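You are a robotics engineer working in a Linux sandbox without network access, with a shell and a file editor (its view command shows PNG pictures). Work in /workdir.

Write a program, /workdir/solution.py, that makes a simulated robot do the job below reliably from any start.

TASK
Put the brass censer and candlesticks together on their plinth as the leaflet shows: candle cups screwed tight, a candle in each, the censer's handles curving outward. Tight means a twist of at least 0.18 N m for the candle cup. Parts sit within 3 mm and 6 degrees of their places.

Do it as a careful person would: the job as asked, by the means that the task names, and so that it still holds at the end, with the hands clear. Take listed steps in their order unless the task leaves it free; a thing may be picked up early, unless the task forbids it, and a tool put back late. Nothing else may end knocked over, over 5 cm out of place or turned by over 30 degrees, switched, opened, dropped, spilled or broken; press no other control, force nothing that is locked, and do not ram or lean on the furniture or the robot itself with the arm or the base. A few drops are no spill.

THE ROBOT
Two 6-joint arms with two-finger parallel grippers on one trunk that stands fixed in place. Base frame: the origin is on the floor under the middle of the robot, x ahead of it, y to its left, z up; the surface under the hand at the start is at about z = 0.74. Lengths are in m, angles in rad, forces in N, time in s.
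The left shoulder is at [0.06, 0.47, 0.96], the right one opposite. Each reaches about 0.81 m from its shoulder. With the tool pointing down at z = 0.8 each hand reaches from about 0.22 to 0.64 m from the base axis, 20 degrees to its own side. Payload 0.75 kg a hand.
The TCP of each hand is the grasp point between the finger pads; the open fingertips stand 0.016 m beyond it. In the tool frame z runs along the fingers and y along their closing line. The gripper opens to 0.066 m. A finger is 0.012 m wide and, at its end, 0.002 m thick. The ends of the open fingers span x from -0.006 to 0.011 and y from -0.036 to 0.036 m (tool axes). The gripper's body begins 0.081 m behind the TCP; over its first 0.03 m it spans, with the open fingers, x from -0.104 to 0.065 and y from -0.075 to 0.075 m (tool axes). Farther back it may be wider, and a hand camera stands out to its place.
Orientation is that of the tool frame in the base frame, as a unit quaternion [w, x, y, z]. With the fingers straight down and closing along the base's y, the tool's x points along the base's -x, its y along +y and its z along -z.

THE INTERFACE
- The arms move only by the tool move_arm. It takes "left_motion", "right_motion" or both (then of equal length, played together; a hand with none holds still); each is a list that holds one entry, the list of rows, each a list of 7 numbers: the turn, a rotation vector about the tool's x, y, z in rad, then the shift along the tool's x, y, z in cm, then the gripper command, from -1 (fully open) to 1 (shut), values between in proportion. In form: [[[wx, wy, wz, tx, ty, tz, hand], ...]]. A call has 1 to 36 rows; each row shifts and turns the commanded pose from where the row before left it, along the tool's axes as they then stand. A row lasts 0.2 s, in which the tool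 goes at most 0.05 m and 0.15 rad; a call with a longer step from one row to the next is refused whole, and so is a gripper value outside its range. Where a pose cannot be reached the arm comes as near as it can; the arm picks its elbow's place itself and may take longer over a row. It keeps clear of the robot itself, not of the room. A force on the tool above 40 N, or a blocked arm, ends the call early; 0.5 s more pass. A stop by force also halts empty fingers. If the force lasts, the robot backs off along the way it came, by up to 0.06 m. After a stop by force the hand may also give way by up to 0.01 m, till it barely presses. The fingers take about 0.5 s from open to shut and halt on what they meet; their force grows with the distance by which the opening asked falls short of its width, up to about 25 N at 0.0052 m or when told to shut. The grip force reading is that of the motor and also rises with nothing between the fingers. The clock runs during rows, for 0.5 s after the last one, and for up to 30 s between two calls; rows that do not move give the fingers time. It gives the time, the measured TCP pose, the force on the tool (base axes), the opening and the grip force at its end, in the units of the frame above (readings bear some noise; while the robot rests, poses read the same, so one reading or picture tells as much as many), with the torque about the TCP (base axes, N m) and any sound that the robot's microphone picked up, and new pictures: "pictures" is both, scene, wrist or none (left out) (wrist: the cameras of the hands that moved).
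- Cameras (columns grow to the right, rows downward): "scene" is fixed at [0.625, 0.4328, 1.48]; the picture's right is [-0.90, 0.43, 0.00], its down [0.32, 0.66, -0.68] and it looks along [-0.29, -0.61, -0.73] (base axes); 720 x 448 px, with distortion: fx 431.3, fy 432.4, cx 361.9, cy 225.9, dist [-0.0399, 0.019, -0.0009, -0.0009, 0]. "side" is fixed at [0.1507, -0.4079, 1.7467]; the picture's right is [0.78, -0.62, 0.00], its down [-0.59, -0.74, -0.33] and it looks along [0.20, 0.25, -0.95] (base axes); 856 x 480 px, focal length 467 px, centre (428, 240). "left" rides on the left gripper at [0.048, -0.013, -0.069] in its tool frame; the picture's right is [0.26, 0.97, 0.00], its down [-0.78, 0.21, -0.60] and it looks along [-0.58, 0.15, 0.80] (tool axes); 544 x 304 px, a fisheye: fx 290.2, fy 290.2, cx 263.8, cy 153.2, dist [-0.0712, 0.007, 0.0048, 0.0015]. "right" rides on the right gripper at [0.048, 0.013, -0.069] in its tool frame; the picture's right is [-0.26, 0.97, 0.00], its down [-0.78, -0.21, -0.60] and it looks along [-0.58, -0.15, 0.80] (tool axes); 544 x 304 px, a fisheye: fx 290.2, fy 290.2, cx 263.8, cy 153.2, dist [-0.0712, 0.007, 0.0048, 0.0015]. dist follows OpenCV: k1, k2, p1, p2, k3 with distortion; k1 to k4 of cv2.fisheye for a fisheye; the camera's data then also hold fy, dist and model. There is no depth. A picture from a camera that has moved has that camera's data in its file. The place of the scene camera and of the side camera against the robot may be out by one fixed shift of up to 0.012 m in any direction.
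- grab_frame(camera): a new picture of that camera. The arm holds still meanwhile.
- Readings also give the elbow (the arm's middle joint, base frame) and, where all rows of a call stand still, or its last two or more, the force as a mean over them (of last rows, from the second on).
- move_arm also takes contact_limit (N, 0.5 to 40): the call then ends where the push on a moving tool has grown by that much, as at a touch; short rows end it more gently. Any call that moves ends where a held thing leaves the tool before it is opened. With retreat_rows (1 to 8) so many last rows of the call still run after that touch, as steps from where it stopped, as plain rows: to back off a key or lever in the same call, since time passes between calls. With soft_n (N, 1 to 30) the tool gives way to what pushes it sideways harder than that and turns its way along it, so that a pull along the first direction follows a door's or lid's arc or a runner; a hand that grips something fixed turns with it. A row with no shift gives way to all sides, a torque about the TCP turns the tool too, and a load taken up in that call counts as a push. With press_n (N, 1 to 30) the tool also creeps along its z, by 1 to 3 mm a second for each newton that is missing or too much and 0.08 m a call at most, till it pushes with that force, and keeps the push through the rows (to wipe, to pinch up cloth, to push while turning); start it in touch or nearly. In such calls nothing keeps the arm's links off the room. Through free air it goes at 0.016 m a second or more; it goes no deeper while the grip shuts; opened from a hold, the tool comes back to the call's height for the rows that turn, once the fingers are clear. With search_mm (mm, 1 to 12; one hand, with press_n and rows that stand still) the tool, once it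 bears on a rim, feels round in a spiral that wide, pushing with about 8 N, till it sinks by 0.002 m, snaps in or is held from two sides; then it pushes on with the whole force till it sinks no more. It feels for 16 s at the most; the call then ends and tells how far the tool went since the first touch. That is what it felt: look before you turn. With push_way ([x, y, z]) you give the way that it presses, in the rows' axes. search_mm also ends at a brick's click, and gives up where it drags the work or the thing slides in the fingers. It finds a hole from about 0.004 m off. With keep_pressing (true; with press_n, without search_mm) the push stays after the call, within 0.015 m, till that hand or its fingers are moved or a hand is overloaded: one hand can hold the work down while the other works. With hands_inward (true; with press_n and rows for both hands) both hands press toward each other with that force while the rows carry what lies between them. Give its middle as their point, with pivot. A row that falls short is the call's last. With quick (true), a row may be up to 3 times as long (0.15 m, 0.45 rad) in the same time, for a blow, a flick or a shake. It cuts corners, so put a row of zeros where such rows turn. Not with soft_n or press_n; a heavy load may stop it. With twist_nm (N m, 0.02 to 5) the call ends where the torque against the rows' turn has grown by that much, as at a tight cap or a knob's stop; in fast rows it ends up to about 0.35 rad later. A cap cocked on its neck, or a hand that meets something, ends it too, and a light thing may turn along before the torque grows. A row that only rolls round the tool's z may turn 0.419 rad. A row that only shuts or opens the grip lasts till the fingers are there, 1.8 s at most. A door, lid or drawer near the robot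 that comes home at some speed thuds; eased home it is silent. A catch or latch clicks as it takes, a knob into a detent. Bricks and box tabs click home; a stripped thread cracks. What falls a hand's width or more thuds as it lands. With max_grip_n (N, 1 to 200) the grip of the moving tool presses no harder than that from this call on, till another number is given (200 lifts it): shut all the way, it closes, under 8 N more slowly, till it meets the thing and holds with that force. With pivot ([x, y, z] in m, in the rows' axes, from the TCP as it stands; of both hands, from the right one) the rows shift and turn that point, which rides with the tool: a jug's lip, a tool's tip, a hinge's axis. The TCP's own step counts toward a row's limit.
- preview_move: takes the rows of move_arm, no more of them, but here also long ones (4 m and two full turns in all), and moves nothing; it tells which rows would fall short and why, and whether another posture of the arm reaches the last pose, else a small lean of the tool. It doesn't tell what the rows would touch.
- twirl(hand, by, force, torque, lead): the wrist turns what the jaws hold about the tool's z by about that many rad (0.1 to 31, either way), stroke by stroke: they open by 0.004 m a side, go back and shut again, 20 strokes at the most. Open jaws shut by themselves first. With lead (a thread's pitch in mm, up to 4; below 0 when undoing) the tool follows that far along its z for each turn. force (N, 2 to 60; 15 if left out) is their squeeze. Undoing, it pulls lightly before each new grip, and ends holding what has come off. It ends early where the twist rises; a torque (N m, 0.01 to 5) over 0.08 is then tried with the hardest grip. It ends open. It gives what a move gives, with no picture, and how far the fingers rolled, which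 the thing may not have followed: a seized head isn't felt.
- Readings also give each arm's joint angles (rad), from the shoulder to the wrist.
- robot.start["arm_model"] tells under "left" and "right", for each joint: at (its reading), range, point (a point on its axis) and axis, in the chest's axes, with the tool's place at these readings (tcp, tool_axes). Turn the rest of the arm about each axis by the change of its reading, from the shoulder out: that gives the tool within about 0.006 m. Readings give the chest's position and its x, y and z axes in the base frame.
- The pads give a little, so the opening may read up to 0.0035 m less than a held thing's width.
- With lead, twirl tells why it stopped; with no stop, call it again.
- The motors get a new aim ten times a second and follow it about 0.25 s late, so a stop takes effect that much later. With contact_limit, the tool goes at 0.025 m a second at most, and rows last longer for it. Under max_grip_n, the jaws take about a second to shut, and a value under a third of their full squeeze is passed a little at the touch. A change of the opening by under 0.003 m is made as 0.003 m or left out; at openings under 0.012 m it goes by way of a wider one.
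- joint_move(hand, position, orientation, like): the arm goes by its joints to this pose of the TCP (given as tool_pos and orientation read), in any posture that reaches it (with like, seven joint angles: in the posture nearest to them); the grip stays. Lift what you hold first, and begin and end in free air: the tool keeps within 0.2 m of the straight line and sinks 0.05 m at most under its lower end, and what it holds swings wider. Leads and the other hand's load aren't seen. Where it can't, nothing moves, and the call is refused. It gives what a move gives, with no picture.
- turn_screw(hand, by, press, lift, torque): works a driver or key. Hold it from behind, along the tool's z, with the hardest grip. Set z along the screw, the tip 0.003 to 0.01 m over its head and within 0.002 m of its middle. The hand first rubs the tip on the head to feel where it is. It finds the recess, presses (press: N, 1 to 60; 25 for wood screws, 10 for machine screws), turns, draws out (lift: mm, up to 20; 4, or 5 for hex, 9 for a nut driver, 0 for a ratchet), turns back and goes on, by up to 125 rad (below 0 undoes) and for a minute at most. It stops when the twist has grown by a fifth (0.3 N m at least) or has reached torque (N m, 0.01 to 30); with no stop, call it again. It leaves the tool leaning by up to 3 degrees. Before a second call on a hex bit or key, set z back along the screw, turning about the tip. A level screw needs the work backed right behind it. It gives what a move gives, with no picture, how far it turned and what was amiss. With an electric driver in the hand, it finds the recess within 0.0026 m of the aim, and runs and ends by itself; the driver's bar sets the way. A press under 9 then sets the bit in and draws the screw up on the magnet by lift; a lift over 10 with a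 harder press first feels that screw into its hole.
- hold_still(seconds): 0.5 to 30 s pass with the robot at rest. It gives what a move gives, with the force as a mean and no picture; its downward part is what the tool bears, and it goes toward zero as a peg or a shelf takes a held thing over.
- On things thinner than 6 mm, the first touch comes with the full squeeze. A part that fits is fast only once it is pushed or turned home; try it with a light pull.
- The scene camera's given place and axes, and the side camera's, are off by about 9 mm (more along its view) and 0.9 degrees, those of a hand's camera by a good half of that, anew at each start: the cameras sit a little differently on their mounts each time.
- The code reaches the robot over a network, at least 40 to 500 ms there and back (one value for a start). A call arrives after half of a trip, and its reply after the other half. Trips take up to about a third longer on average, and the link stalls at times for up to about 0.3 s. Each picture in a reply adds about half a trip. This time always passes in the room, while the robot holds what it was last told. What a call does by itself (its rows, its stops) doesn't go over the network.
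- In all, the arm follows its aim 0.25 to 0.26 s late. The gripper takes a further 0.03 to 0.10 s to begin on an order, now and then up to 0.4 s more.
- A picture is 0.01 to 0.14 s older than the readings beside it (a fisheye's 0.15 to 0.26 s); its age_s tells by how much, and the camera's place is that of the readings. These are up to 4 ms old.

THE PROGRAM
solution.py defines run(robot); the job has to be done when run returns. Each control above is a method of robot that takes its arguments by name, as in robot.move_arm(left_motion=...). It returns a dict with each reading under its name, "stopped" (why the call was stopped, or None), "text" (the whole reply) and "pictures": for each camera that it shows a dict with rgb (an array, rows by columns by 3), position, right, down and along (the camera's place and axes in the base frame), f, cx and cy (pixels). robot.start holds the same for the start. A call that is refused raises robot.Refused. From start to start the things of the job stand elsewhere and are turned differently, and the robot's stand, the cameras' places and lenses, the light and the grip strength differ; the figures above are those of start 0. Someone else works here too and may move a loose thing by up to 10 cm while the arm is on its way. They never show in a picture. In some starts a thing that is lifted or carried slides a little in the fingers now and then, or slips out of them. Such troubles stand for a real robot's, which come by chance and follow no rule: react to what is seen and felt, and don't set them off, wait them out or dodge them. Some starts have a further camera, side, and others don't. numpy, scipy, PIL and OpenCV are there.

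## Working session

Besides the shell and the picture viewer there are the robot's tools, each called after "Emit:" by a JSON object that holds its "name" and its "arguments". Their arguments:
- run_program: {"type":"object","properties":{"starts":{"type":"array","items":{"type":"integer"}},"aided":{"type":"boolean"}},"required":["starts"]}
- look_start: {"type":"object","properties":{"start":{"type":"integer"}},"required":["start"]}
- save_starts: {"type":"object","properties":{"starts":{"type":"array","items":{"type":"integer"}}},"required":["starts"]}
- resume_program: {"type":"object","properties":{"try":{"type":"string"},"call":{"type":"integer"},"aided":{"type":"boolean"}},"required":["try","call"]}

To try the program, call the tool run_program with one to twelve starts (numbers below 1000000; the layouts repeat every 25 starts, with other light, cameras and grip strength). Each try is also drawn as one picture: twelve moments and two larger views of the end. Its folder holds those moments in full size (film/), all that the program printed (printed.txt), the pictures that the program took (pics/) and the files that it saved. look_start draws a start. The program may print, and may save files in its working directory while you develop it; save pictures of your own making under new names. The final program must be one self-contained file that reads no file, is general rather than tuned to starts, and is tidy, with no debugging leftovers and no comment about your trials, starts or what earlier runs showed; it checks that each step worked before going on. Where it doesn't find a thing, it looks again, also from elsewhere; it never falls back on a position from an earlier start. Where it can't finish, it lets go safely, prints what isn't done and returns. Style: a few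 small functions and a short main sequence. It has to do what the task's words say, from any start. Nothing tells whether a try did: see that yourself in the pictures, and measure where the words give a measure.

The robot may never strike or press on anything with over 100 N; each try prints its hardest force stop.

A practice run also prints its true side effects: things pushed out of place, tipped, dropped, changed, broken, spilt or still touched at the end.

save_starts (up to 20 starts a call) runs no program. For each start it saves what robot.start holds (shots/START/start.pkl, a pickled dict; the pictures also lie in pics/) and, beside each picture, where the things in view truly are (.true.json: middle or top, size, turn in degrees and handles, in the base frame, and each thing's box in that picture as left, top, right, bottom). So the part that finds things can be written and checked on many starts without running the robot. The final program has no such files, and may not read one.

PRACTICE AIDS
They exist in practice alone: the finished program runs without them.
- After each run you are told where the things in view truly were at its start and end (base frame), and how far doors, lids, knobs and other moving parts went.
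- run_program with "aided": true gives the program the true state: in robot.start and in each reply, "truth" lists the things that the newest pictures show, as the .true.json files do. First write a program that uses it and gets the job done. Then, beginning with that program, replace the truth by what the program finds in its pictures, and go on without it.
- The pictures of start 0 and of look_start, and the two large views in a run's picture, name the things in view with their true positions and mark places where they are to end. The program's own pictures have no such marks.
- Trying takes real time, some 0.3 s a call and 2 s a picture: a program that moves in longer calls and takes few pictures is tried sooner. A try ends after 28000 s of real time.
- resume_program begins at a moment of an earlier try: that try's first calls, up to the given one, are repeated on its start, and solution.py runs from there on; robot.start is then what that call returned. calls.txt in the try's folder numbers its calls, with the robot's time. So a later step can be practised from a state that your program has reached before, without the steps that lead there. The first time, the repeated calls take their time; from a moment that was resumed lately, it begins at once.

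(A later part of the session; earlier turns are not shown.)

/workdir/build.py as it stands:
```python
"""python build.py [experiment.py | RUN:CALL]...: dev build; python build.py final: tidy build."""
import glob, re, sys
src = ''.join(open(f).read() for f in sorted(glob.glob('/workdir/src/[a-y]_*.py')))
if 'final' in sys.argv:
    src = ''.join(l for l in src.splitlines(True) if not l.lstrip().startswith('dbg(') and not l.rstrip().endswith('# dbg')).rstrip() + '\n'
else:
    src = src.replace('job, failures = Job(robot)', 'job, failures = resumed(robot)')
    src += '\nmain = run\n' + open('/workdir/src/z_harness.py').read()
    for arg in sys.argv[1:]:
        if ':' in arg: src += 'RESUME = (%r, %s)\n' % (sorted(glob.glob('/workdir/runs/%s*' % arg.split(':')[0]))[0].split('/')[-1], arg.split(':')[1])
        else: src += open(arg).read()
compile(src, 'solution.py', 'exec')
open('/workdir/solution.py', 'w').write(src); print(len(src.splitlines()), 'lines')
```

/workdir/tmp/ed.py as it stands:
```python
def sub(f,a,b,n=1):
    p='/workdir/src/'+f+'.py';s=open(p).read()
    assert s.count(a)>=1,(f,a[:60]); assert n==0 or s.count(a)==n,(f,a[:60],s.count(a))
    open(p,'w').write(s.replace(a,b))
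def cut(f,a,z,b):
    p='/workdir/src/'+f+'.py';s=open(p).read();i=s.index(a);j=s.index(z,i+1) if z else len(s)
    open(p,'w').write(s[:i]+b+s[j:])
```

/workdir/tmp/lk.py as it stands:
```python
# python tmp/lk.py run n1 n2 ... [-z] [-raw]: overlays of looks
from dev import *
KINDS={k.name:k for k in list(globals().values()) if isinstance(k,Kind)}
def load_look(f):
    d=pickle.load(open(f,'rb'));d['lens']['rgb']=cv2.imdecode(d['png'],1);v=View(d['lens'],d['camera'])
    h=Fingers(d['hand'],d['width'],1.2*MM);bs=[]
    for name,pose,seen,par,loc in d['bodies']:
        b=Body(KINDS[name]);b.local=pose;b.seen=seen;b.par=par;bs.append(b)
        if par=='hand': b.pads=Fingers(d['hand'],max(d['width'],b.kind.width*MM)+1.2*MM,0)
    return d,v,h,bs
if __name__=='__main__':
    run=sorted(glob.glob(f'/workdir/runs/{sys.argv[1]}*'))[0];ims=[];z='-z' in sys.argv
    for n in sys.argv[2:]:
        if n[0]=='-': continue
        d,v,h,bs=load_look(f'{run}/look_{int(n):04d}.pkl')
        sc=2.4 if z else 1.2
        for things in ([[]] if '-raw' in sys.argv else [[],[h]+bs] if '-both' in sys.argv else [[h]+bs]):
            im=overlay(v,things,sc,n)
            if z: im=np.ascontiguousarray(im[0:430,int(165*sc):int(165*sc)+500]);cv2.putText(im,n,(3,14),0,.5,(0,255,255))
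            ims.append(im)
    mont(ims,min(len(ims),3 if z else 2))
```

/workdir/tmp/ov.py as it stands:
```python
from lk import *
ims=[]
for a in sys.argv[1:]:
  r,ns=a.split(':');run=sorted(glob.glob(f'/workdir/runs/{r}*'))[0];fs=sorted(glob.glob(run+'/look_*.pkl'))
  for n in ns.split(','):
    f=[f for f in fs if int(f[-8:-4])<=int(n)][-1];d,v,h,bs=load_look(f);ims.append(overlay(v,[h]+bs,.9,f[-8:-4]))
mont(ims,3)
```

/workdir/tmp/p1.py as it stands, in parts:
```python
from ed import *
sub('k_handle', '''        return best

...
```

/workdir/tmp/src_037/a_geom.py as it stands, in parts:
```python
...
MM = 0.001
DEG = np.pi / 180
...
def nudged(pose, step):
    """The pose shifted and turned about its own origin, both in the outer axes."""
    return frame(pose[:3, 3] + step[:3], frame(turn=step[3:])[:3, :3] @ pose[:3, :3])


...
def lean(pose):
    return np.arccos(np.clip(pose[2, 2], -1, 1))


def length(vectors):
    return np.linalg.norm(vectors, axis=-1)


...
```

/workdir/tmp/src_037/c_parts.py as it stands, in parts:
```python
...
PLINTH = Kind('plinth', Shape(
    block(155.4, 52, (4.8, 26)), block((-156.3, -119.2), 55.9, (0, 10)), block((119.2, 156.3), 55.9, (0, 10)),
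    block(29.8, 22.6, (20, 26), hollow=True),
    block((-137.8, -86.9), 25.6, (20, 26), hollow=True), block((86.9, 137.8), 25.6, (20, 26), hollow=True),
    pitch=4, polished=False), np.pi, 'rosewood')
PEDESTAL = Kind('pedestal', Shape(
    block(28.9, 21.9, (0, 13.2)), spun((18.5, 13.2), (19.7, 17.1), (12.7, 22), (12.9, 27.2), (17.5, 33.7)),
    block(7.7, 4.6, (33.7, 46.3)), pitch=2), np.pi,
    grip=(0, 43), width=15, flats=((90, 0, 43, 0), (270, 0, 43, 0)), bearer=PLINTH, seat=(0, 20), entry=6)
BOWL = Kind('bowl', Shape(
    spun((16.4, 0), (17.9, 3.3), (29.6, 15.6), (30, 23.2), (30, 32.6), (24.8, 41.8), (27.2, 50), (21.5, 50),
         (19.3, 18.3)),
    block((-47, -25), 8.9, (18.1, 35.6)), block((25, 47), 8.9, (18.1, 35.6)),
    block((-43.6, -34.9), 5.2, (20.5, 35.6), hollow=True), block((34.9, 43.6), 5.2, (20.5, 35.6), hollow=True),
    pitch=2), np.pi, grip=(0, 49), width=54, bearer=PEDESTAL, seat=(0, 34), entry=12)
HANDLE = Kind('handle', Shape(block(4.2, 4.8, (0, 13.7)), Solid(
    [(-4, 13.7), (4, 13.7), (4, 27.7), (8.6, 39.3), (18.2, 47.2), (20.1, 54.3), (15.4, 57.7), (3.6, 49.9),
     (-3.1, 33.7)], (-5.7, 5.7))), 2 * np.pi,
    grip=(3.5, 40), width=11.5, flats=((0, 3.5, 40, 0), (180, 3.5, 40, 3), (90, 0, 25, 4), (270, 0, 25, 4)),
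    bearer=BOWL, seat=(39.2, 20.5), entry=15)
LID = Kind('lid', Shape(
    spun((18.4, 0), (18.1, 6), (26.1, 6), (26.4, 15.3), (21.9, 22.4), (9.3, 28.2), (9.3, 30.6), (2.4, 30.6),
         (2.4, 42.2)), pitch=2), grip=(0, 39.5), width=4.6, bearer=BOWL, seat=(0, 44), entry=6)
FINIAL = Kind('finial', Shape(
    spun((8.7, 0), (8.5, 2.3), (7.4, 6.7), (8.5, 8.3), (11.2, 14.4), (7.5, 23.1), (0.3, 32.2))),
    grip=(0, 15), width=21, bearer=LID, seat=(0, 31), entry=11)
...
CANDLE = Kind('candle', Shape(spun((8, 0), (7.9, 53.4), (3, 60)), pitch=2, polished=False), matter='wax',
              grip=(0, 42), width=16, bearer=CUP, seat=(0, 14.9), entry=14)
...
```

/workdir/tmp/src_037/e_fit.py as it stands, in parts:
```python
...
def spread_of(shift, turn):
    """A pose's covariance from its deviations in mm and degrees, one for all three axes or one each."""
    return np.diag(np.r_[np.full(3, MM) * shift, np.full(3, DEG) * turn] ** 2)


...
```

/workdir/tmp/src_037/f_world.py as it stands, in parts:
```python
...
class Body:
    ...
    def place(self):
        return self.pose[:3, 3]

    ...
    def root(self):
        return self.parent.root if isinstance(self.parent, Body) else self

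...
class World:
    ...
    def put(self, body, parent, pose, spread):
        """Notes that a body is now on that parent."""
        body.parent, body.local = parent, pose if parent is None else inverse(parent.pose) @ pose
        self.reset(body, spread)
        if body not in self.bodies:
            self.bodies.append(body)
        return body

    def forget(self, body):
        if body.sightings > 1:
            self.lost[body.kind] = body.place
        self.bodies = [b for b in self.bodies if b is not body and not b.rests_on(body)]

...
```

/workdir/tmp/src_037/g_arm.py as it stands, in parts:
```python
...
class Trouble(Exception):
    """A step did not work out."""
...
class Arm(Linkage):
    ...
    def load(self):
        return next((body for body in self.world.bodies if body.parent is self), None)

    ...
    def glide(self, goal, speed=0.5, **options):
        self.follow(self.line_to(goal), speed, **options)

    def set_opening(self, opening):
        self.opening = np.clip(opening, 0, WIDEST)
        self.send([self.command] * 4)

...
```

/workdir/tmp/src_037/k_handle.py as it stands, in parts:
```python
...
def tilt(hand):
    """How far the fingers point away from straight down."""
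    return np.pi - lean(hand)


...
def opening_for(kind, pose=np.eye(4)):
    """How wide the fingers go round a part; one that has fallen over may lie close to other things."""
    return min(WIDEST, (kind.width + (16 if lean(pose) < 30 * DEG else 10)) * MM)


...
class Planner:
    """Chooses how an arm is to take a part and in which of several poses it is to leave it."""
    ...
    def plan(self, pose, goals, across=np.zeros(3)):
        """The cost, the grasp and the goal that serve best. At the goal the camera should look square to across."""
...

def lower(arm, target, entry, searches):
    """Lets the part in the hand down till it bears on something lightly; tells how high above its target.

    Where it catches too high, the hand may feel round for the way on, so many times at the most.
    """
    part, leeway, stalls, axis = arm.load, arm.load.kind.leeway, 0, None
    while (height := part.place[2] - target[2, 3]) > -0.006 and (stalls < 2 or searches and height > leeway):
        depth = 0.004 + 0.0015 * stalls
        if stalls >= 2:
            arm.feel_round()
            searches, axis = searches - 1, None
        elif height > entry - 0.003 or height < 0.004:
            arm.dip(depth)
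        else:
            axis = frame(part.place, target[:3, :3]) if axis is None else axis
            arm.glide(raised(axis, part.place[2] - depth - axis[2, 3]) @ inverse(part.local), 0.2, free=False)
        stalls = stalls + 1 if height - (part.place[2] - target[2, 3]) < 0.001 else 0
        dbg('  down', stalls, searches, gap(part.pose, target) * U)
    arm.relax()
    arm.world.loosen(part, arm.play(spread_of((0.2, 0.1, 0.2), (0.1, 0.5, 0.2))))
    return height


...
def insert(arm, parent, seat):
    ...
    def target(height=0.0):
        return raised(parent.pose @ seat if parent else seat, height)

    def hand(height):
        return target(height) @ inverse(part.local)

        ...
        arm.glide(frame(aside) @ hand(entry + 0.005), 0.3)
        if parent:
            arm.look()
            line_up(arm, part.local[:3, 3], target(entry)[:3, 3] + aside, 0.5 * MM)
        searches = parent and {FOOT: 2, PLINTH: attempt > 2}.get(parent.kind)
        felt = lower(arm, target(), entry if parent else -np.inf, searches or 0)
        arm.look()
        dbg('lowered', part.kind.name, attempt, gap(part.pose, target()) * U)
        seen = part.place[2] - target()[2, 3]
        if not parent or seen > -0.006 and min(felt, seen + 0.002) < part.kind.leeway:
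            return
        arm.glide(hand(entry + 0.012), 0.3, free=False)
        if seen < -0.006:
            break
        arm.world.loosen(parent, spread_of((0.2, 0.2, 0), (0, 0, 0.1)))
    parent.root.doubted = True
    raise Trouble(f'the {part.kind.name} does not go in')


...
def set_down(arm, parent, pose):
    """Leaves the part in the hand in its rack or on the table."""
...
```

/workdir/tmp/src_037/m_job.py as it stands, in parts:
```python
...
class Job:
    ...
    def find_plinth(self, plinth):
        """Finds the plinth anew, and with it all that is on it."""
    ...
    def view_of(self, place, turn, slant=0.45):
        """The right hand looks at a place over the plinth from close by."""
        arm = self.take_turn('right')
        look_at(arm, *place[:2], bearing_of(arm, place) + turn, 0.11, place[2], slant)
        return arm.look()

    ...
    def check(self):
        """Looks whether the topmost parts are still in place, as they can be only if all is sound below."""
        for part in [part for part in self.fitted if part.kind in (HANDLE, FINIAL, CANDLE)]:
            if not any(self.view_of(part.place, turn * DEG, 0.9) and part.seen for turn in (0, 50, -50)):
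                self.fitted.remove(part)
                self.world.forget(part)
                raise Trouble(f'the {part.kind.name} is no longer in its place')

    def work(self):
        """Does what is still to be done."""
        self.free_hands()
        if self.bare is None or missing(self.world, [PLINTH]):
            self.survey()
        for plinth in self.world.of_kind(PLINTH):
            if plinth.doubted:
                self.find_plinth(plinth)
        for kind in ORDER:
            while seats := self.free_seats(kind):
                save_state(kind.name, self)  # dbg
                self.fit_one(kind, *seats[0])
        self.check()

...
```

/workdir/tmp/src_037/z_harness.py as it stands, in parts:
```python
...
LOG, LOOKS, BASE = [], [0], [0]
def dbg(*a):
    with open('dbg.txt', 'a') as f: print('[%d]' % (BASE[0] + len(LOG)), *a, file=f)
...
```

View /workdir/tmp/a.png

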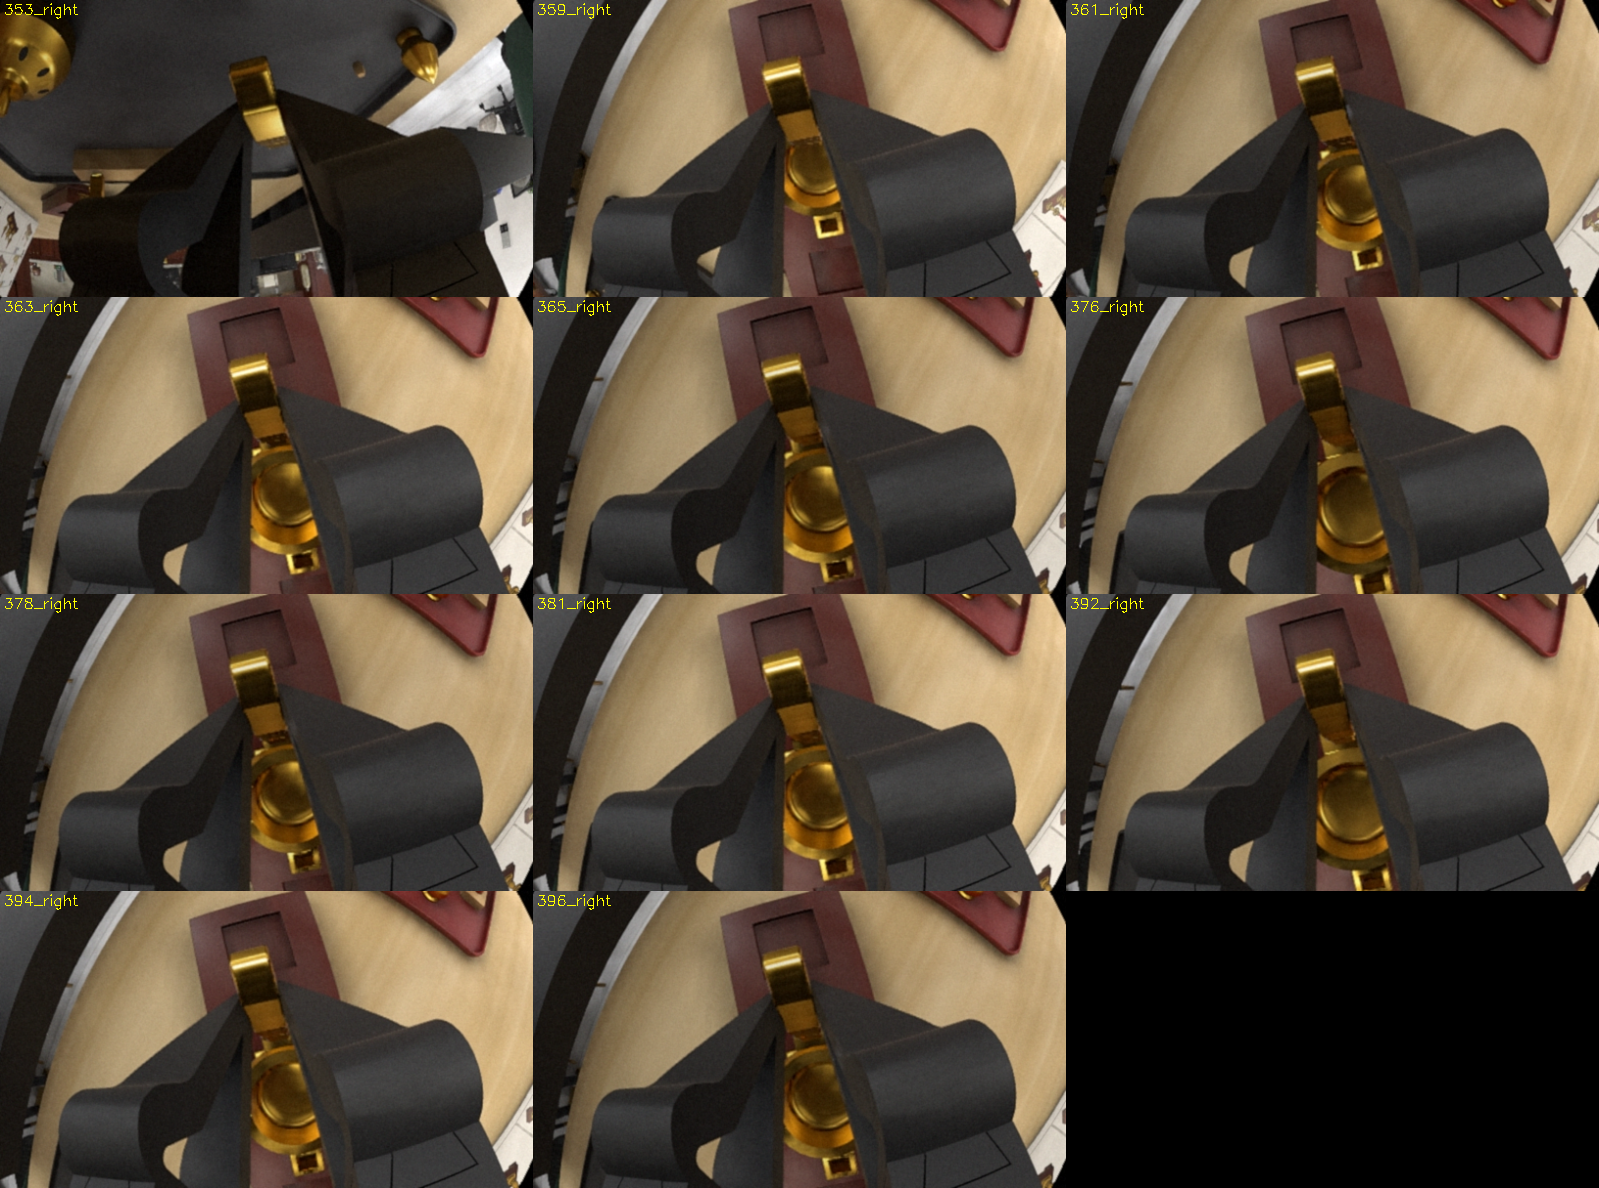

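```bash
cd /workdir/tmp; cat > p.py <<'E'
from ed import *
sub('k_handle','''def lower(arm, target, entry, searches):''','''def seated_heights(arm):
    """The least and the most that the load may seem to be above its seat once it is in; a slanting hand sees worse."""
    return np.array([-6 * MM, arm.load.kind.leeway]) + np.array([-4, 1.5]) * MM * (tilt(arm.pose) > 30 * DEG)


def lower(arm, target, entry, searches):''')
sub('k_handle','''    part, leeway, stalls, axis = arm.load, arm.load.kind.leeway, 0, None
    while (height := part.place[2] - target[2, 3]) > -0.006 and (stalls < 2 or searches and height > leeway):''',
'''    part, (least, most), stalls, axis = arm.load, seated_heights(arm), 0, None
    while (height := part.place[2] - target[2, 3]) > least and (stalls < 2 or searches and height > most):''')
sub('k_handle','''        seen = part.place[2] - target()[2, 3]
        if not parent or seen > -0.006 and min(felt, seen + 0.002) < part.kind.leeway:
            return
        arm.glide(hand(entry + 0.012), 0.3, free=False)
        if seen < -0.006:''','''        seen, (least, most) = part.place[2] - target()[2, 3], seated_heights(arm)
        if not parent or seen > least and min(felt, seen + 0.002) < most:
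            return
        arm.glide(hand(entry + 0.012), 0.3, free=False)
        if seen < least:''')
cut('m_job','''        for part in [part for part in self.fitted if part.kind in (HANDLE, FINIAL, CANDLE)]:''','''    def work(self)''','''        for count, part in enumerate(self.fitted, 1):
            topmost = all(length((part.place - later.place)[:2]) > 0.02 for later in self.fitted[count:])
            if topmost and not any(self.view_of(part.place, turn * DEG, 0.9) and part.seen for turn in (0, 50, -50)):
                self.world.forget(part)
                self.fitted = [other for other in self.fitted if other in self.world.bodies]
                raise Trouble(f'the {part.kind.name} is no longer in its place')

''')
sub('m_job','''                self.find_plinth(plinth)
''','''                self.find_plinth(plinth)
                self.check()
''')
E
python p.py; cd ..; cat > tmp/steal.py <<'E'
# practice only: takes the fitted bowl away again while the belief stays; then lets each handle fall once
ORDER = (PEDESTAL, BOWL, HANDLE, LID)
_fit_one, _pick, DONE = Job.fit_one, pick, []
def fit_one(self, kind, bearer, seat):
    _fit_one(self, kind, bearer, seat)
    if kind is BOWL and 'steal' not in DONE and int(abs(self.left.robot.start['left_tool_pos'][0]) * 1e4) % 2:
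        DONE.append('steal'); dbg('PRACTICE STEAL')
        part, arm = self.fitted[-1], self.right
        local, origin = part.local, part.origin
        _pick(arm, part, Planner(arm, part).plan(part.pose, [origin[1]])[1])
        set_down(arm, *origin)
        self.world.put(part, bearer, bearer.pose @ local, spread_of(0.7, (0.2, 0.2, 1)))
Job.fit_one = fit_one
def pick(arm, part, grasp):
    _pick(arm, part, grasp)
    if part.kind is HANDLE and lean(part.pose) < 0.3 and DONE.count('drop') <= sum(b.kind is HANDLE and b.root.kind is PLINTH for b in arm.world.bodies):
        DONE.append('drop'); dbg('PRACTICE DROP')
        rng = np.random.default_rng(len(LOG))
        arm.glide(nudged(arm.pose, np.r_[rng.normal(size=2) * .002, rng.uniform(0.0, .03), rng.normal(size=2) * .04, 0]), .5)
        arm.set_opening(opening_for(part.kind))
E
python build.py tmp/steal.py
```

```text
2195 lines
```

Emit:
{"name": "run_program", "arguments": {"starts": [208,233,216,219,221,224]}}

```text
start 208: the program ran to its end; ended at 1561 s after 832 calls; force stops 0; side effects: none; picture: runs/038_start208/film.png
truly, at the start (base frame, m): rosewood plinth middle [0.417, -0.262, 0.753], turned -45.0 degrees; candlestick foot middle [0.275, 0.115, 0.796], turned -90.0 degrees; candlestick stem middle [0.45, 0.14, 0.772], turned -90.0 degrees; drip pan middle [0.358, 0.115, 0.75], turned -90.0 degrees; red candle middle [0.498, 0.09, 0.777], turned -90.0 degrees; candlestick foot middle [0.275, 0.005, 0.796], turned -90.0 degrees; candlestick stem middle [0.45, -0.02, 0.772], turned -90.0 degrees; drip pan middle [0.358, 0.005, 0.75], turned -90.0 degrees; red candle middle [0.498, 0.03, 0.777], turned -90.0 degrees; censer pedestal middle [0.28, -0.505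, 0.767], turned -90.0 degrees; censer bowl middle [0.337, -0.63, 0.769], turned 88.0 degrees; censer handle middle [0.37, -0.498, 0.776], turned -90.0 degrees; censer handle middle [0.43, -0.498, 0.776], turned -90.0 degrees; censer lid middle [0.441, -0.631, 0.765], turned 93.0 degrees; lotus bud finial middle [0.253, -0.652, 0.76], turned -80.0 degrees; candle cup middle [0.435, 0.085, 0.758], turned -90.0 degrees
truly, at the end (base frame, m): rosewood plinth middle [0.416, -0.263, 0.753], turned -45.0 degrees; candlestick foot middle [0.275, 0.115, 0.796], turned -90.0 degrees; candlestick stem middle [0.45, 0.14, 0.772], turned -90.0 degrees; drip pan middle [0.358, 0.115, 0.75], turned -90.0 degrees; red candle middle [0.498, 0.09, 0.777], turned -90.0 degrees; candlestick foot middle [0.275, 0.005, 0.796], turned -90.0 degrees; candlestick stem middle [0.45, -0.02, 0.772], turned -90.0 degrees; drip pan middle [0.358, 0.005, 0.75], turned -90.0 degrees; red candle middle [0.498, 0.03, 0.777], turned -90.0 degrees; censer pedestal middle [0.415, -0.263, 0.783], turned -45.0 degrees; censer bowl middle [0.415, -0.263, 0.819], turned 136.0 degrees; censer handle middle [0.45, -0.296, 0.844], turned -44.0 degrees; censer handle middle [0.381, -0.23, 0.844], turned 136.0 degrees; censer lid middle [0.414, -0.263, 0.859], turned 167.0 degrees; lotus bud finial middle [0.254, -0.651, 0.76], turned -80.0 degrees; candle cup middle [0.435, 0.085, 0.758], turned -90.0 degrees
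[140] the pedestal has left the fingers
[313] the handle has left the fingers
[374] the handle does not go in
[416] the bowl is no longer in its place
[469] the bowl has left the fingers
[672] the handle has left the fingers
[832] real 1165 s, cpu 73 s, calls 832

start 233: the program ran to its end; ended at 1605 s after 798 calls; force stops 0; side effects: none; picture: runs/038_start233/film.png
truly, at the start (base frame, m): rosewood plinth middle [0.417, -0.262, 0.753], turned -45.0 degrees; candlestick foot middle [0.275, 0.115, 0.796], turned -90.0 degrees; candlestick stem middle [0.45, 0.14, 0.772], turned -90.0 degrees; drip pan middle [0.358, 0.115, 0.75], turned -90.0 degrees; red candle middle [0.498, 0.09, 0.777], turned -90.0 degrees; candlestick foot middle [0.275, 0.005, 0.796], turned -90.0 degrees; candlestick stem middle [0.45, -0.02, 0.772], turned -90.0 degrees; drip pan middle [0.358, 0.005, 0.75], turned -90.0 degrees; red candle middle [0.498, 0.03, 0.777], turned -90.0 degrees; censer pedestal middle [0.28, -0.505, 0.767], turned -90.0 degrees; censer bowl middle [0.337, -0.63, 0.769], turned 88.0 degrees; censer handle middle [0.37, -0.498, 0.776], turned -90.0 degrees; censer handle middle [0.43, -0.498, 0.776], turned -90.0 degrees; censer lid middle [0.441, -0.631, 0.765], turned 93.0 degrees; lotus bud finial middle [0.253, -0.652, 0.76], turned -80.0 degrees; candle cup middle [0.435, 0.085, 0.758], turned -90.0 degrees
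truly, at the end (base frame, m): rosewood plinth middle [0.417, -0.262, 0.753], turned -45.0 degrees; candlestick foot middle [0.275, 0.115, 0.796], turned -90.0 degrees; candlestick stem middle [0.45, 0.14, 0.772], turned -90.0 degrees; drip pan middle [0.358, 0.115, 0.75], turned -90.0 degrees; red candle middle [0.498, 0.09, 0.777], turned -90.0 degrees; candlestick foot middle [0.275, 0.005, 0.796], turned -90.0 degrees; candlestick stem middle [0.45, -0.02, 0.772], turned -90.0 degrees; drip pan middle [0.358, 0.005, 0.75], turned -90.0 degrees; red candle middle [0.498, 0.03, 0.777], turned -90.0 degrees; censer pedestal middle [0.417, -0.262, 0.783], turned -44.0 degrees; censer bowl middle [0.416, -0.262, 0.819], turned -43.0 degrees; censer handle middle [0.382, -0.229, 0.844], turned 137.0 degrees; censer handle middle [0.451, -0.294, 0.844], turned -43.0 degrees; censer lid middle [0.416, -0.262, 0.859], turned 140.0 degrees; lotus bud finial middle [0.24, -0.653, 0.76], turned -95.0 degrees; candle cup middle [0.435, 0.085, 0.758], turned -90.0 degrees
[286] the handle has left the fingers
[384] the handle does not go in
[426] the bowl is no longer in its place
[616] the handle has left the fingers
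[798] real 1201 s, cpu 64 s, calls 798

start 216: the program ran to its end; ended at 983 s after 583 calls; force stops 0; side effects: none; picture: runs/038_start216/film.png
truly, at the start (base frame, m): rosewood plinth middle [0.44, -0.195, 0.753], turned 147.0 degrees; candlestick foot middle [0.325, 0.165, 0.796], turned -90.0 degrees; candlestick stem middle [0.5, 0.19, 0.772], turned -90.0 degrees; drip pan middle [0.408, 0.165, 0.75], turned -90.0 degrees; red candle middle [0.548, 0.14, 0.777], turned -90.0 degrees; candlestick foot middle [0.325, 0.055, 0.796], turned -90.0 degrees; candlestick stem middle [0.5, 0.03, 0.772], turned -90.0 degrees; drip pan middle [0.408, 0.055, 0.75], turned -90.0 degrees; red candle middle [0.548, 0.08, 0.777], turned -90.0 degrees; censer pedestal middle [0.33, -0.455, 0.767], turned -90.0 degrees; censer bowl middle [0.4, -0.55, 0.769], turned -90.0 degrees; censer handle middle [0.42, -0.448, 0.776], turned -90.0 degrees; censer handle middle [0.48, -0.448, 0.776], turned -90.0 degrees; censer lid middle [0.484, -0.589, 0.765], turned -178.0 degrees; lotus bud finial middle [0.337, -0.612, 0.76], turned 80.0 degrees; candle cup middle [0.485, 0.135, 0.758], turned -90.0 degrees
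truly, at the end (base frame, m): rosewood plinth middle [0.44, -0.196, 0.753], turned 147.0 degrees; candlestick foot middle [0.325, 0.165, 0.796], turned -90.0 degrees; candlestick stem middle [0.5, 0.19, 0.772], turned -90.0 degrees; drip pan middle [0.408, 0.165, 0.75], turned -90.0 degrees; red candle middle [0.548, 0.14, 0.777], turned -90.0 degrees; candlestick foot middle [0.325, 0.055, 0.796], turned -90.0 degrees; candlestick stem middle [0.5, 0.03, 0.772], turned -90.0 degrees; drip pan middle [0.408, 0.055, 0.75], turned -90.0 degrees; red candle middle [0.548, 0.08, 0.777], turned -90.0 degrees; censer pedestal middle [0.439, -0.196, 0.783], turned -33.0 degrees; censer bowl middle [0.439, -0.196, 0.819], turned -30.0 degrees; censer handle middle [0.398, -0.172, 0.844], turned 150.0 degrees; censer handle middle [0.48, -0.22, 0.844], turned -30.0 degrees; censer lid middle [0.439, -0.196, 0.859], turned -120.0 degrees; lotus bud finial middle [0.341, -0.548, 0.76], turned 81.0 degrees; candle cup middle [0.485, 0.135, 0.758], turned -90.0 degrees
[243] the handle has left the fingers
[363] the handle has left the fingers
[447] the handle rack is not where it was
[583] real 756 s, cpu 51 s, calls 583

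start 219: the program ran to its end; ended at 1736 s after 1029 calls; force stops 0; side effects: none; picture: runs/038_start219/film.png
truly, at the start (base frame, m): rosewood plinth middle [0.339, -0.187, 0.753], turned -91.0 degrees; candlestick foot middle [0.325, 0.165, 0.796], turned -90.0 degrees; candlestick stem middle [0.5, 0.19, 0.772], turned -90.0 degrees; drip pan middle [0.408, 0.165, 0.75], turned -90.0 degrees; red candle middle [0.548, 0.14, 0.777], turned -90.0 degrees; candlestick foot middle [0.325, 0.055, 0.796], turned -90.0 degrees; candlestick stem middle [0.5, 0.03, 0.772], turned -90.0 degrees; drip pan middle [0.408, 0.055, 0.75], turned -90.0 degrees; red candle middle [0.548, 0.08, 0.777], turned -90.0 degrees; censer pedestal middle [0.529, -0.468, 0.767], turned -87.0 degrees; censer bowl middle [0.398, -0.566, 0.769], turned -7.0 degrees; censer handle middle [0.42, -0.448, 0.776], turned -90.0 degrees; censer handle middle [0.48, -0.448, 0.776], turned -90.0 degrees; censer lid middle [0.505, -0.55, 0.765], turned -90.0 degrees; lotus bud finial middle [0.304, -0.53, 0.76], turned 0.0 degrees; candle cup middle [0.485, 0.135, 0.758], turned -90.0 degrees
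truly, at the end (base frame, m): rosewood plinth middle [0.339, -0.187, 0.753], turned -91.0 degrees; candlestick foot middle [0.325, 0.165, 0.796], turned -90.0 degrees; candlestick stem middle [0.5, 0.19, 0.772], turned -90.0 degrees; drip pan middle [0.408, 0.165, 0.75], turned -90.0 degrees; red candle middle [0.548, 0.14, 0.777], turned -90.0 degrees; candlestick foot middle [0.325, 0.055, 0.796], turned -90.0 degrees; candlestick stem middle [0.5, 0.03, 0.772], turned -90.0 degrees; drip pan middle [0.408, 0.055, 0.75], turned -90.0 degrees; red candle middle [0.548, 0.08, 0.777], turned -90.0 degrees; censer pedestal middle [0.339, -0.187, 0.783], turned -91.0 degrees; censer bowl middle [0.339, -0.187, 0.819], turned 86.0 degrees; censer handle middle [0.342, -0.14, 0.844], turned 86.0 degrees; censer handle middle [0.336, -0.235, 0.844], turned -94.0 degrees; censer lid middle [0.339, -0.188, 0.859], turned -32.0 degrees; lotus bud finial middle [0.301, -0.529, 0.76], turned 0.0 degrees; candle cup middle [0.485, 0.135, 0.758], turned -90.0 degrees
[215] the handle has left the fingers
[261] the handle rack is not where it was
[309] the handle rack is not where it was
[354] the handle rack is not where it was
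[401] the handle rack is not where it was
[447] the handle rack is not where it was
[494] the handle rack is not where it was
[785] the handle has left the fingers
[829] the handle rack is not where it was
[1029] real 1372 s, cpu 61 s, calls 1029

start 221: the program ran to its end; ended at 1398 s after 667 calls; force stops 0; side effects: none; picture: runs/038_start221/film.png
truly, at the start (base frame, m): rosewood plinth middle [0.471, -0.197, 0.753], turned -44.0 degrees; candlestick foot middle [0.325, 0.165, 0.796], turned -90.0 degrees; candlestick stem middle [0.5, 0.19, 0.772], turned -90.0 degrees; drip pan middle [0.408, 0.165, 0.75], turned -90.0 degrees; red candle middle [0.548, 0.14, 0.777], turned -90.0 degrees; candlestick foot middle [0.325, 0.055, 0.796], turned -90.0 degrees; candlestick stem middle [0.5, 0.03, 0.772], turned -90.0 degrees; drip pan middle [0.408, 0.055, 0.75], turned -90.0 degrees; red candle middle [0.548, 0.08, 0.777], turned -90.0 degrees; censer pedestal middle [0.306, -0.502, 0.767], turned 170.0 degrees; censer bowl middle [0.384, -0.553, 0.769], turned -95.0 degrees; censer handle middle [0.412, -0.453, 0.776], turned -95.0 degrees; censer handle middle [0.472, -0.459, 0.776], turned -95.0 degrees; censer lid middle [0.496, -0.604, 0.765], turned 89.0 degrees; lotus bud finial middle [0.304, -0.595, 0.76], turned -48.0 degrees; candle cup middle [0.485, 0.135, 0.758], turned -90.0 degrees
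truly, at the end (base frame, m): rosewood plinth middle [0.471, -0.197, 0.753], turned -44.0 degrees; candlestick foot middle [0.325, 0.165, 0.796], turned -90.0 degrees; candlestick stem middle [0.5, 0.19, 0.772], turned -90.0 degrees; drip pan middle [0.408, 0.165, 0.75], turned -90.0 degrees; red candle middle [0.548, 0.14, 0.777], turned -90.0 degrees; candlestick foot middle [0.325, 0.055, 0.796], turned -90.0 degrees; candlestick stem middle [0.5, 0.03, 0.772], turned -90.0 degrees; drip pan middle [0.408, 0.055, 0.75], turned -90.0 degrees; red candle middle [0.548, 0.08, 0.777], turned -90.0 degrees; censer pedestal middle [0.47, -0.197, 0.783], turned 136.0 degrees; censer bowl middle [0.47, -0.197, 0.819], turned -44.0 degrees; censer handle middle [0.435, -0.164, 0.844], turned 136.0 degrees; censer handle middle [0.504, -0.23, 0.844], turned -44.0 degrees; censer lid middle [0.469, -0.197, 0.859], turned 154.0 degrees; lotus bud finial middle [0.3, -0.597, 0.76], turned -48.0 degrees; candle cup middle [0.485, 0.135, 0.758], turned -90.0 degrees
[192] the pedestal does not sit in its place
[328] the handle has left the fingers
[448] the handle has left the fingers
[535] the handle rack is not where it was
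[667] real 1040 s, cpu 52 s, calls 667

start 224: the program ran to its end; ended at 888 s after 546 calls; force stops 0; side effects: none; picture: runs/038_start224/film.png
truly, at the start (base frame, m): rosewood plinth middle [0.467, -0.208, 0.753], turned -42.0 degrees; candlestick foot middle [0.327, 0.191, 0.796], turned -94.0 degrees; candlestick stem middle [0.504, 0.202, 0.772], turned -94.0 degrees; drip pan middle [0.41, 0.184, 0.75], turned -94.0 degrees; red candle middle [0.548, 0.149, 0.777], turned -94.0 degrees; candlestick foot middle [0.319, 0.081, 0.796], turned -94.0 degrees; candlestick stem middle [0.492, 0.043, 0.772], turned -94.0 degrees; drip pan middle [0.402, 0.075, 0.75], turned -94.0 degrees; red candle middle [0.543, 0.089, 0.777], turned -94.0 degrees; censer pedestal middle [0.299, -0.472, 0.767], turned 71.0 degrees; censer bowl middle [0.385, -0.563, 0.769], turned -86.0 degrees; censer handle middle [0.398, -0.46, 0.776], turned -86.0 degrees; censer handle middle [0.458, -0.456, 0.776], turned -86.0 degrees; censer lid middle [0.464, -0.521, 0.765], turned 27.0 degrees; lotus bud finial middle [0.29, -0.623, 0.76], turned -72.0 degrees; candle cup middle [0.485, 0.148, 0.758], turned -94.0 degrees
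truly, at the end (base frame, m): rosewood plinth middle [0.467, -0.208, 0.753], turned -42.0 degrees; candlestick foot middle [0.327, 0.191, 0.796], turned -94.0 degrees; candlestick stem middle [0.504, 0.202, 0.772], turned -94.0 degrees; drip pan middle [0.41, 0.184, 0.75], turned -94.0 degrees; red candle middle [0.548, 0.149, 0.777], turned -94.0 degrees; candlestick foot middle [0.319, 0.081, 0.796], turned -94.0 degrees; candlestick stem middle [0.492, 0.043, 0.772], turned -94.0 degrees; drip pan middle [0.402, 0.075, 0.75], turned -94.0 degrees; red candle middle [0.543, 0.089, 0.777], turned -94.0 degrees; censer pedestal middle [0.467, -0.209, 0.783], turned 138.0 degrees; censer bowl middle [0.467, -0.209, 0.819], turned -42.0 degrees; censer handle middle [0.431, -0.177, 0.844], turned 138.0 degrees; censer handle middle [0.502, -0.242, 0.844], turned -42.0 degrees; censer lid middle [0.467, -0.209, 0.859], turned 55.0 degrees; lotus bud finial middle [0.29, -0.623, 0.76], turned -72.0 degrees; candle cup middle [0.485, 0.148, 0.758], turned -94.0 degrees
[257] the handle has left the fingers
[341] the handle has left the fingers
[546] real 689 s, cpu 44 s, calls 546
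```

```bash
cd /workdir; for s in 208 233 216 219 221 224; do echo == $s; grep -E "PRACTICE|TROUBLE|plan handle|near .* handle|lowered handle|examined handle" runs/038_start$s/dbg.txt | cut -c1-110 | sed 's/  */ /g' | head -42; done
```

```text
== 208
[140] TROUBLE the pedestal has left the fingers
[257] PRACTICE STEAL
[294] plan handle cost 1.4 1 0 bowl
[311] PRACTICE DROP
[313] TROUBLE the handle has left the fingers
[334] examined handle [ 371.05 -508.19] merit 67 [ 362.27 -484.66 765.93] lean 91
[334] plan handle cost 7.0 43 48 bowl
[373] lowered handle 0 [ -9.46 -1.95 -11.14 -0.25 2.29 0.09]
[374] TROUBLE the handle does not go in
[391] lowered handle 0 [-2.44 3.15 0.78 0.59 1.42 -0.31]
[416] TROUBLE the bowl is no longer in its place
[469] TROUBLE the bowl has left the fingers
[534] plan handle cost 6.5 44 48 bowl
[569] lowered handle 0 [ 1.62 -0.32 12.44 -0.38 0.51 0.46]
[584] lowered handle 1 [ 2.12 1.58 25.83 -0.52 -1.32 0.76]
[598] lowered handle 2 [ 1.17 0.77 25.43 -0.06 -0.04 0.88]
[612] lowered handle 3 [ 1.43 -2.09 10.9 1.05 1.72 0.03]
[626] lowered handle 4 [ 1.53 -2.9 9.6 1.16 0.25 -0.38]
[647] lowered handle 5 [ 3.11 -3.42 -4.12 -0.38 0.52 0.34]
[651] plan handle cost 0.8 1 0 bowl
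[670] PRACTICE DROP
[672] TROUBLE the handle has left the fingers
[693] examined handle [ 432.09 -509.41] merit 69 [ 423.94 -484.75 766.16] lean 91
[693] near right handle cost 2.0 (23, 3, array([ 0.32, -0.6 , 0.75]))
[724] lowered handle 0 [-2.43 2. -0.34 -1.01 0.45 -0.04]
[728] plan handle cost 5.1 32 40 bowl
[772] lowered handle 0 [-3.24 1.11 -1.83 -0.09 0.4 -0.15]
== 233
[231] PRACTICE STEAL
[267] plan handle cost 1.1 0 0 bowl
[284] PRACTICE DROP
[286] TROUBLE the handle has left the fingers
[307] examined handle [ 383.4 -506.03] merit 72 [ 365.49 -485. 766.48] lean 91
[307] near right handle cost 6.1 (29, 11, array([ 0.32, -0.6 , 0.75]))
[340] lowered handle 0 [-0.95 2.6 1.48 0.58 0.63 -0.08]
[344] plan handle cost 5.1 33 40 bowl
[383] lowered handle 0 [ -4.34 -1.55 -10.55 -0.57 0.84 0.38]
[384] TROUBLE the handle does not go in
[401] lowered handle 0 [-0.89 1.41 1.47 0.45 0.38 -0.18]
[426] TROUBLE the bowl is no longer in its place
[503] plan handle cost 5.3 32 40 bowl
[540] lowered handle 0 [-1.13 2.28 13.35 0.34 0.58 -0.52]
[554] lowered handle 1 [-0.26 3.4 13.71 0.21 0.35 0.21]
[566] lowered handle 2 [-1.39 1.43 14.03 -0.03 -0.06 -0.33]
[579] lowered handle 3 [ 1.27 3.59 13.94 0.13 0.21 0.6 ]
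[595] lowered handle 4 [-2.6 0.14 0.53 0.14 -0.65 0.19]
[599] plan handle cost 0.8 1 0 bowl
[614] PRACTICE DROP
[616] TROUBLE the handle has left the fingers
[637] examined handle [ 433.09 -510.8 ] merit 72 [ 420.02 -487.34 767.55] lean 91
[637] near right handle cost 1.2 (22, 3, array([ 0.31, -0.6 , 0.75]))
[668] lowered handle 0 [-1.97 2.48 1.16 1.09 1.53 -0.62]
[672] plan handle cost 5.2 32 40 bowl
[707] lowered handle 0 [-0.09 -2.25 12.66 -0.5 0.87 0.04]
[722] lowered handle 1 [ 5.12 -2.52 11.18 0.1 -0.58 0.33]
[739] lowered handle 2 [ 1.24 -3.38 -1.34 -0.52 -0.66 0.54]
== 216
[225] plan handle cost 1.2 0 0 bowl
[241] PRACTICE DROP
[243] TROUBLE the handle has left the fingers
[264] examined handle [ 422.67 -462.38] merit 66 [ 412.98 -440.26 766.6 ] lean 92
[264] near right handle cost 1.4 (21, 3, array([ 0.39, -0.52, 0.75]))
[296] lowered handle 0 [-6.46 1.88 -0.65 0.2 1.57 0.21]
[300] plan handle cost 5.2 32 40 bowl
[341] lowered handle 0 [-2.02 0.16 -1.18 -0.19 -0.43 -0.36]
[345] plan handle cost 0.7 0 0 bowl
[361] PRACTICE DROP
[363] TROUBLE the handle has left the fingers
[384] examined handle [ 479.93 -464.02] merit 71 [ 478.19 -439.8 763.9 ] lean 91
[384] near right handle cost 1.0 (2, 17, array([ 0.41, -0.53, 0.75]))
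[418] lowered handle 0 [-2.2 0.25 -0.24 0.73 1.25 0.27]
[422] plan handle cost 4.5 25 48 handle rack
[447] TROUBLE the handle rack is not where it was
[463] lowered handle 0 [-2.44 0.93 1.46 -0.12 1.26 -0.31]
[467] plan handle cost 6.4 32 40 bowl
[505] lowered handle 0 [ 1.54 0.22 14.43 -0.13 0.64 0.94]
[521] lowered handle 1 [ 1.36 -1.42 0.46 -0.31 -0.52 0.07]
== 219
[198] plan handle cost 1.1 0 0 bowl
[213] PRACTICE DROP
[215] TROUBLE the handle has left the fingers
[236] examined handle [ 424.38 -480.67] merit 73 [ 418.2 -455.12 765.52] lean 92
[236] plan handle cost 5.8 44 48 handle rack
[261] TROUBLE the handle rack is not where it was
[279] lowered handle 0 [-2.42 1.62 1.21 0.36 1.47 -0.53]
[283] plan handle cost 5.2 44 48 handle rack
[309] TROUBLE the handle rack is not where it was
[327] lowered handle 0 [-5.93 2.92 1.34 0.75 2.08 -0.3 ]
[331] plan handle cost 5.2 44 48 handle rack
[354] TROUBLE the handle rack is not where it was
[372] lowered handle 0 [-5.52 3.62 0.64 0.11 1.71 -0.45]
[376] plan handle cost 5.2 43 48 handle rack
[401] TROUBLE the handle rack is not where it was
[419] lowered handle 0 [-3.42 1.21 0.33 1.14 1.38 -0.28]
[423] plan handle cost 5.4 45 48 handle rack
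[447] TROUBLE the handle rack is not where it was
[465] lowered handle 0 [-5.32 3. 0.47 0.85 2.16 -0.84]
[469] plan handle cost 6.4 42 48 handle rack
[494] TROUBLE the handle rack is not where it was
[510] lowered handle 0 [-2.71 1.83 0.63 0.76 1. -0.2 ]
[514] near right handle cost 3.8 (13, 7, array([ 0.5 , -0.19, 0.75]))
[550] lowered handle 0 [-1.56 -0.76 2.33 0.23 0.37 0.42]
[554] plan handle cost 5.1 25 48 handle rack
[593] lowered handle 0 [-0.34 0.31 15.71 1.4 0.75 -0.41]
[608] lowered handle 1 [ 2.56 -1.36 16.01 0.32 0.11 -0.53]
[621] lowered handle 2 [ 0.44 -1.88 15.95 -0.3 0.12 -0.88]
[637] lowered handle 3 [-0.05 1.11 7.65 -0.05 -0.68 0.65]
[651] lowered handle 4 [-0.12 0.27 5.6 0.26 -0.33 0.39]
[664] lowered handle 5 [ 2.76 -1.24 17.17 -0.96 -0.05 -0.47]
[677] lowered handle 6 [ 0.84 2.37 16.73 -0.22 0.07 -0.17]
[687] lowered handle 7 [ 1.67 -0.89 16.91 -1.07 -0.09 -0.52]
[699] lowered handle 8 [ 2.53 -0.35 16.76 -0.13 0. -0.57]
[720] lowered handle 9 [-0.49 -0.33 2.03 0.54 0.04 -0.22]
[724] plan handle cost 1.0 1 1 bowl
[763] lowered handle 0 [ 0.15 0.01 -0.68 1.11 -0.11 0.61]
[767] plan handle cost 0.9 0 1 bowl
[783] PRACTICE DROP
[785] TROUBLE the handle has left the fingers
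[806] examined handle [ 470.79 -475.89] merit 73 [ 473.72 -452.14 767.79] lean 91
[806] plan handle cost 6.7 46 48 handle rack
== 221
[192] TROUBLE the pedestal does not sit in its place
[310] plan handle cost 1.3 0 0 bowl
[326] PRACTICE DROP
[328] TROUBLE the handle has left the fingers
[349] examined handle [ 401.23 -471.54] merit 71 [ 411.63 -452.54 764.22] lean 91
[349] near right handle cost 1.6 (3, 17, array([ 0.37, -0.53, 0.75]))
[384] lowered handle 0 [-5.07 1.41 -0.91 1. 2.34 0.86]
[388] plan handle cost 5.6 34 40 bowl
[426] lowered handle 0 [-3.18 0.49 0.77 0.43 0.77 -0.13]
[430] plan handle cost 0.8 1 0 bowl
[446] PRACTICE DROP
[448] TROUBLE the handle has left the fingers
[469] examined handle [ 481.35 -495.18] merit 66 [ 474.82 -469.56 765.29] lean 92
[469] near right handle cost 2.2 (22, 3, array([ 0.24, -0.06, 0.75]))
[506] lowered handle 0 [-1.81 -1.99 -0.95 -0.66 -0.33 0.09]
[510] plan handle cost 4.7 24 48 handle rack
[535] TROUBLE the handle rack is not where it was
[552] lowered handle 0 [-4.24 -3.41 0.94 -0.68 0.53 -0.05]
[556] plan handle cost 5.3 29 40 bowl
[590] lowered handle 0 [ 0.04 0.07 16.09 -0.35 0.27 0.59]
[605] lowered handle 1 [ 0.9 -2.76 0.28 -0.45 -0.45 0.1 ]
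== 224
[240] plan handle cost 1.3 1 0 bowl
[255] PRACTICE DROP
[257] TROUBLE the handle has left the fingers
[278] examined handle [ 405.63 -491.35] merit 66 [ 402.18 -465.2 766.67] lean 91
[278] plan handle cost 6.5 43 48 bowl
[318] lowered handle 0 [-2.89 0.97 -3.37 0.05 -0.1 -0.44]
[322] plan handle cost 0.8 1 0 bowl
[339] PRACTICE DROP
[341] TROUBLE the handle has left the fingers
[362] examined handle [ 441.98 -483.31] merit 67 [ 469.15 -478.28 750.93] lean 89
[362] near right handle cost 17.1 (3, 0, array([ 0.39, -0.53, 0.75]))
[396] lowered handle 0 [-5.25 1.59 -1.1 -0.05 1.85 0.28]
[400] plan handle cost 12.0 40 48 handle rack
[439] lowered handle 0 [ 0.8 0.44 0.95 -0.38 0.56 -0.5 ]
[443] plan handle cost 0.7 1 0 bowl
[484] lowered handle 0 [-0.4 -0.01 -1.07 0.02 -0.09 -0.38]
```

```bash
cd /workdir; for p in 219:261 219:309 219:354 216:447 221:535 219:829; do s=${p%:*}; n=${p#*:}; awk -v n=$n '{k=substr($1,2)+0} k>=n-4 && k<=n && /look|MOVED|stays/' runs/038_start$s/dbg.txt | cut -c1-150; done; cd tmp; python ov.py 038_start219:259,261,309,829 038_start216:447 038_start221:535
```

```text
[259] look r [-0.5 -0.3 -0.5  0.1  0.   0.1] hand+80/82
[261] look r [-0.2 -0.7 -0.1  0.2  0.   0. ] hand+80/85
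[307] look r [-0.9 -0.3 -0.4  0.1 -0.   0.2] hand+79/87
[309] look r [ 0.3 -0.4  0.   0.2 -0.   0. ] hand+79/87
[352] look r [-0.5 -0.1 -0.4 -0.  -0.2  0.1] hand+80/87
[354] stays handle [ 1.17 -2.13  0.51 -2.78 -1.35  0.03] 30 79 76
[354] look r [-0.1 -0.3  0.1  0.1 -0.   0. ] hand+75/87
[445] look r [-1.6 -0.3  0.1 -0.2  0.3 -0.5] hand+79/90
[447] look r [-0.3  0.8 -0.3 -0.  -0.   0. ] hand+80/92
[533] look r [0. 0. 0. 0. 0. 0.] lid!49/99 hand+79/92
[535] look r [0. 0. 0. 0. 0. 0.] lid!52/99 hand+79/91
[827] look r [ 0.2 -1.1 -0.7  0.3  0.1  0.1] hand+80/81
[829] look r [ 0.  -0.2  0.3 -0.  -0.  -0.1] hand+80/93
```

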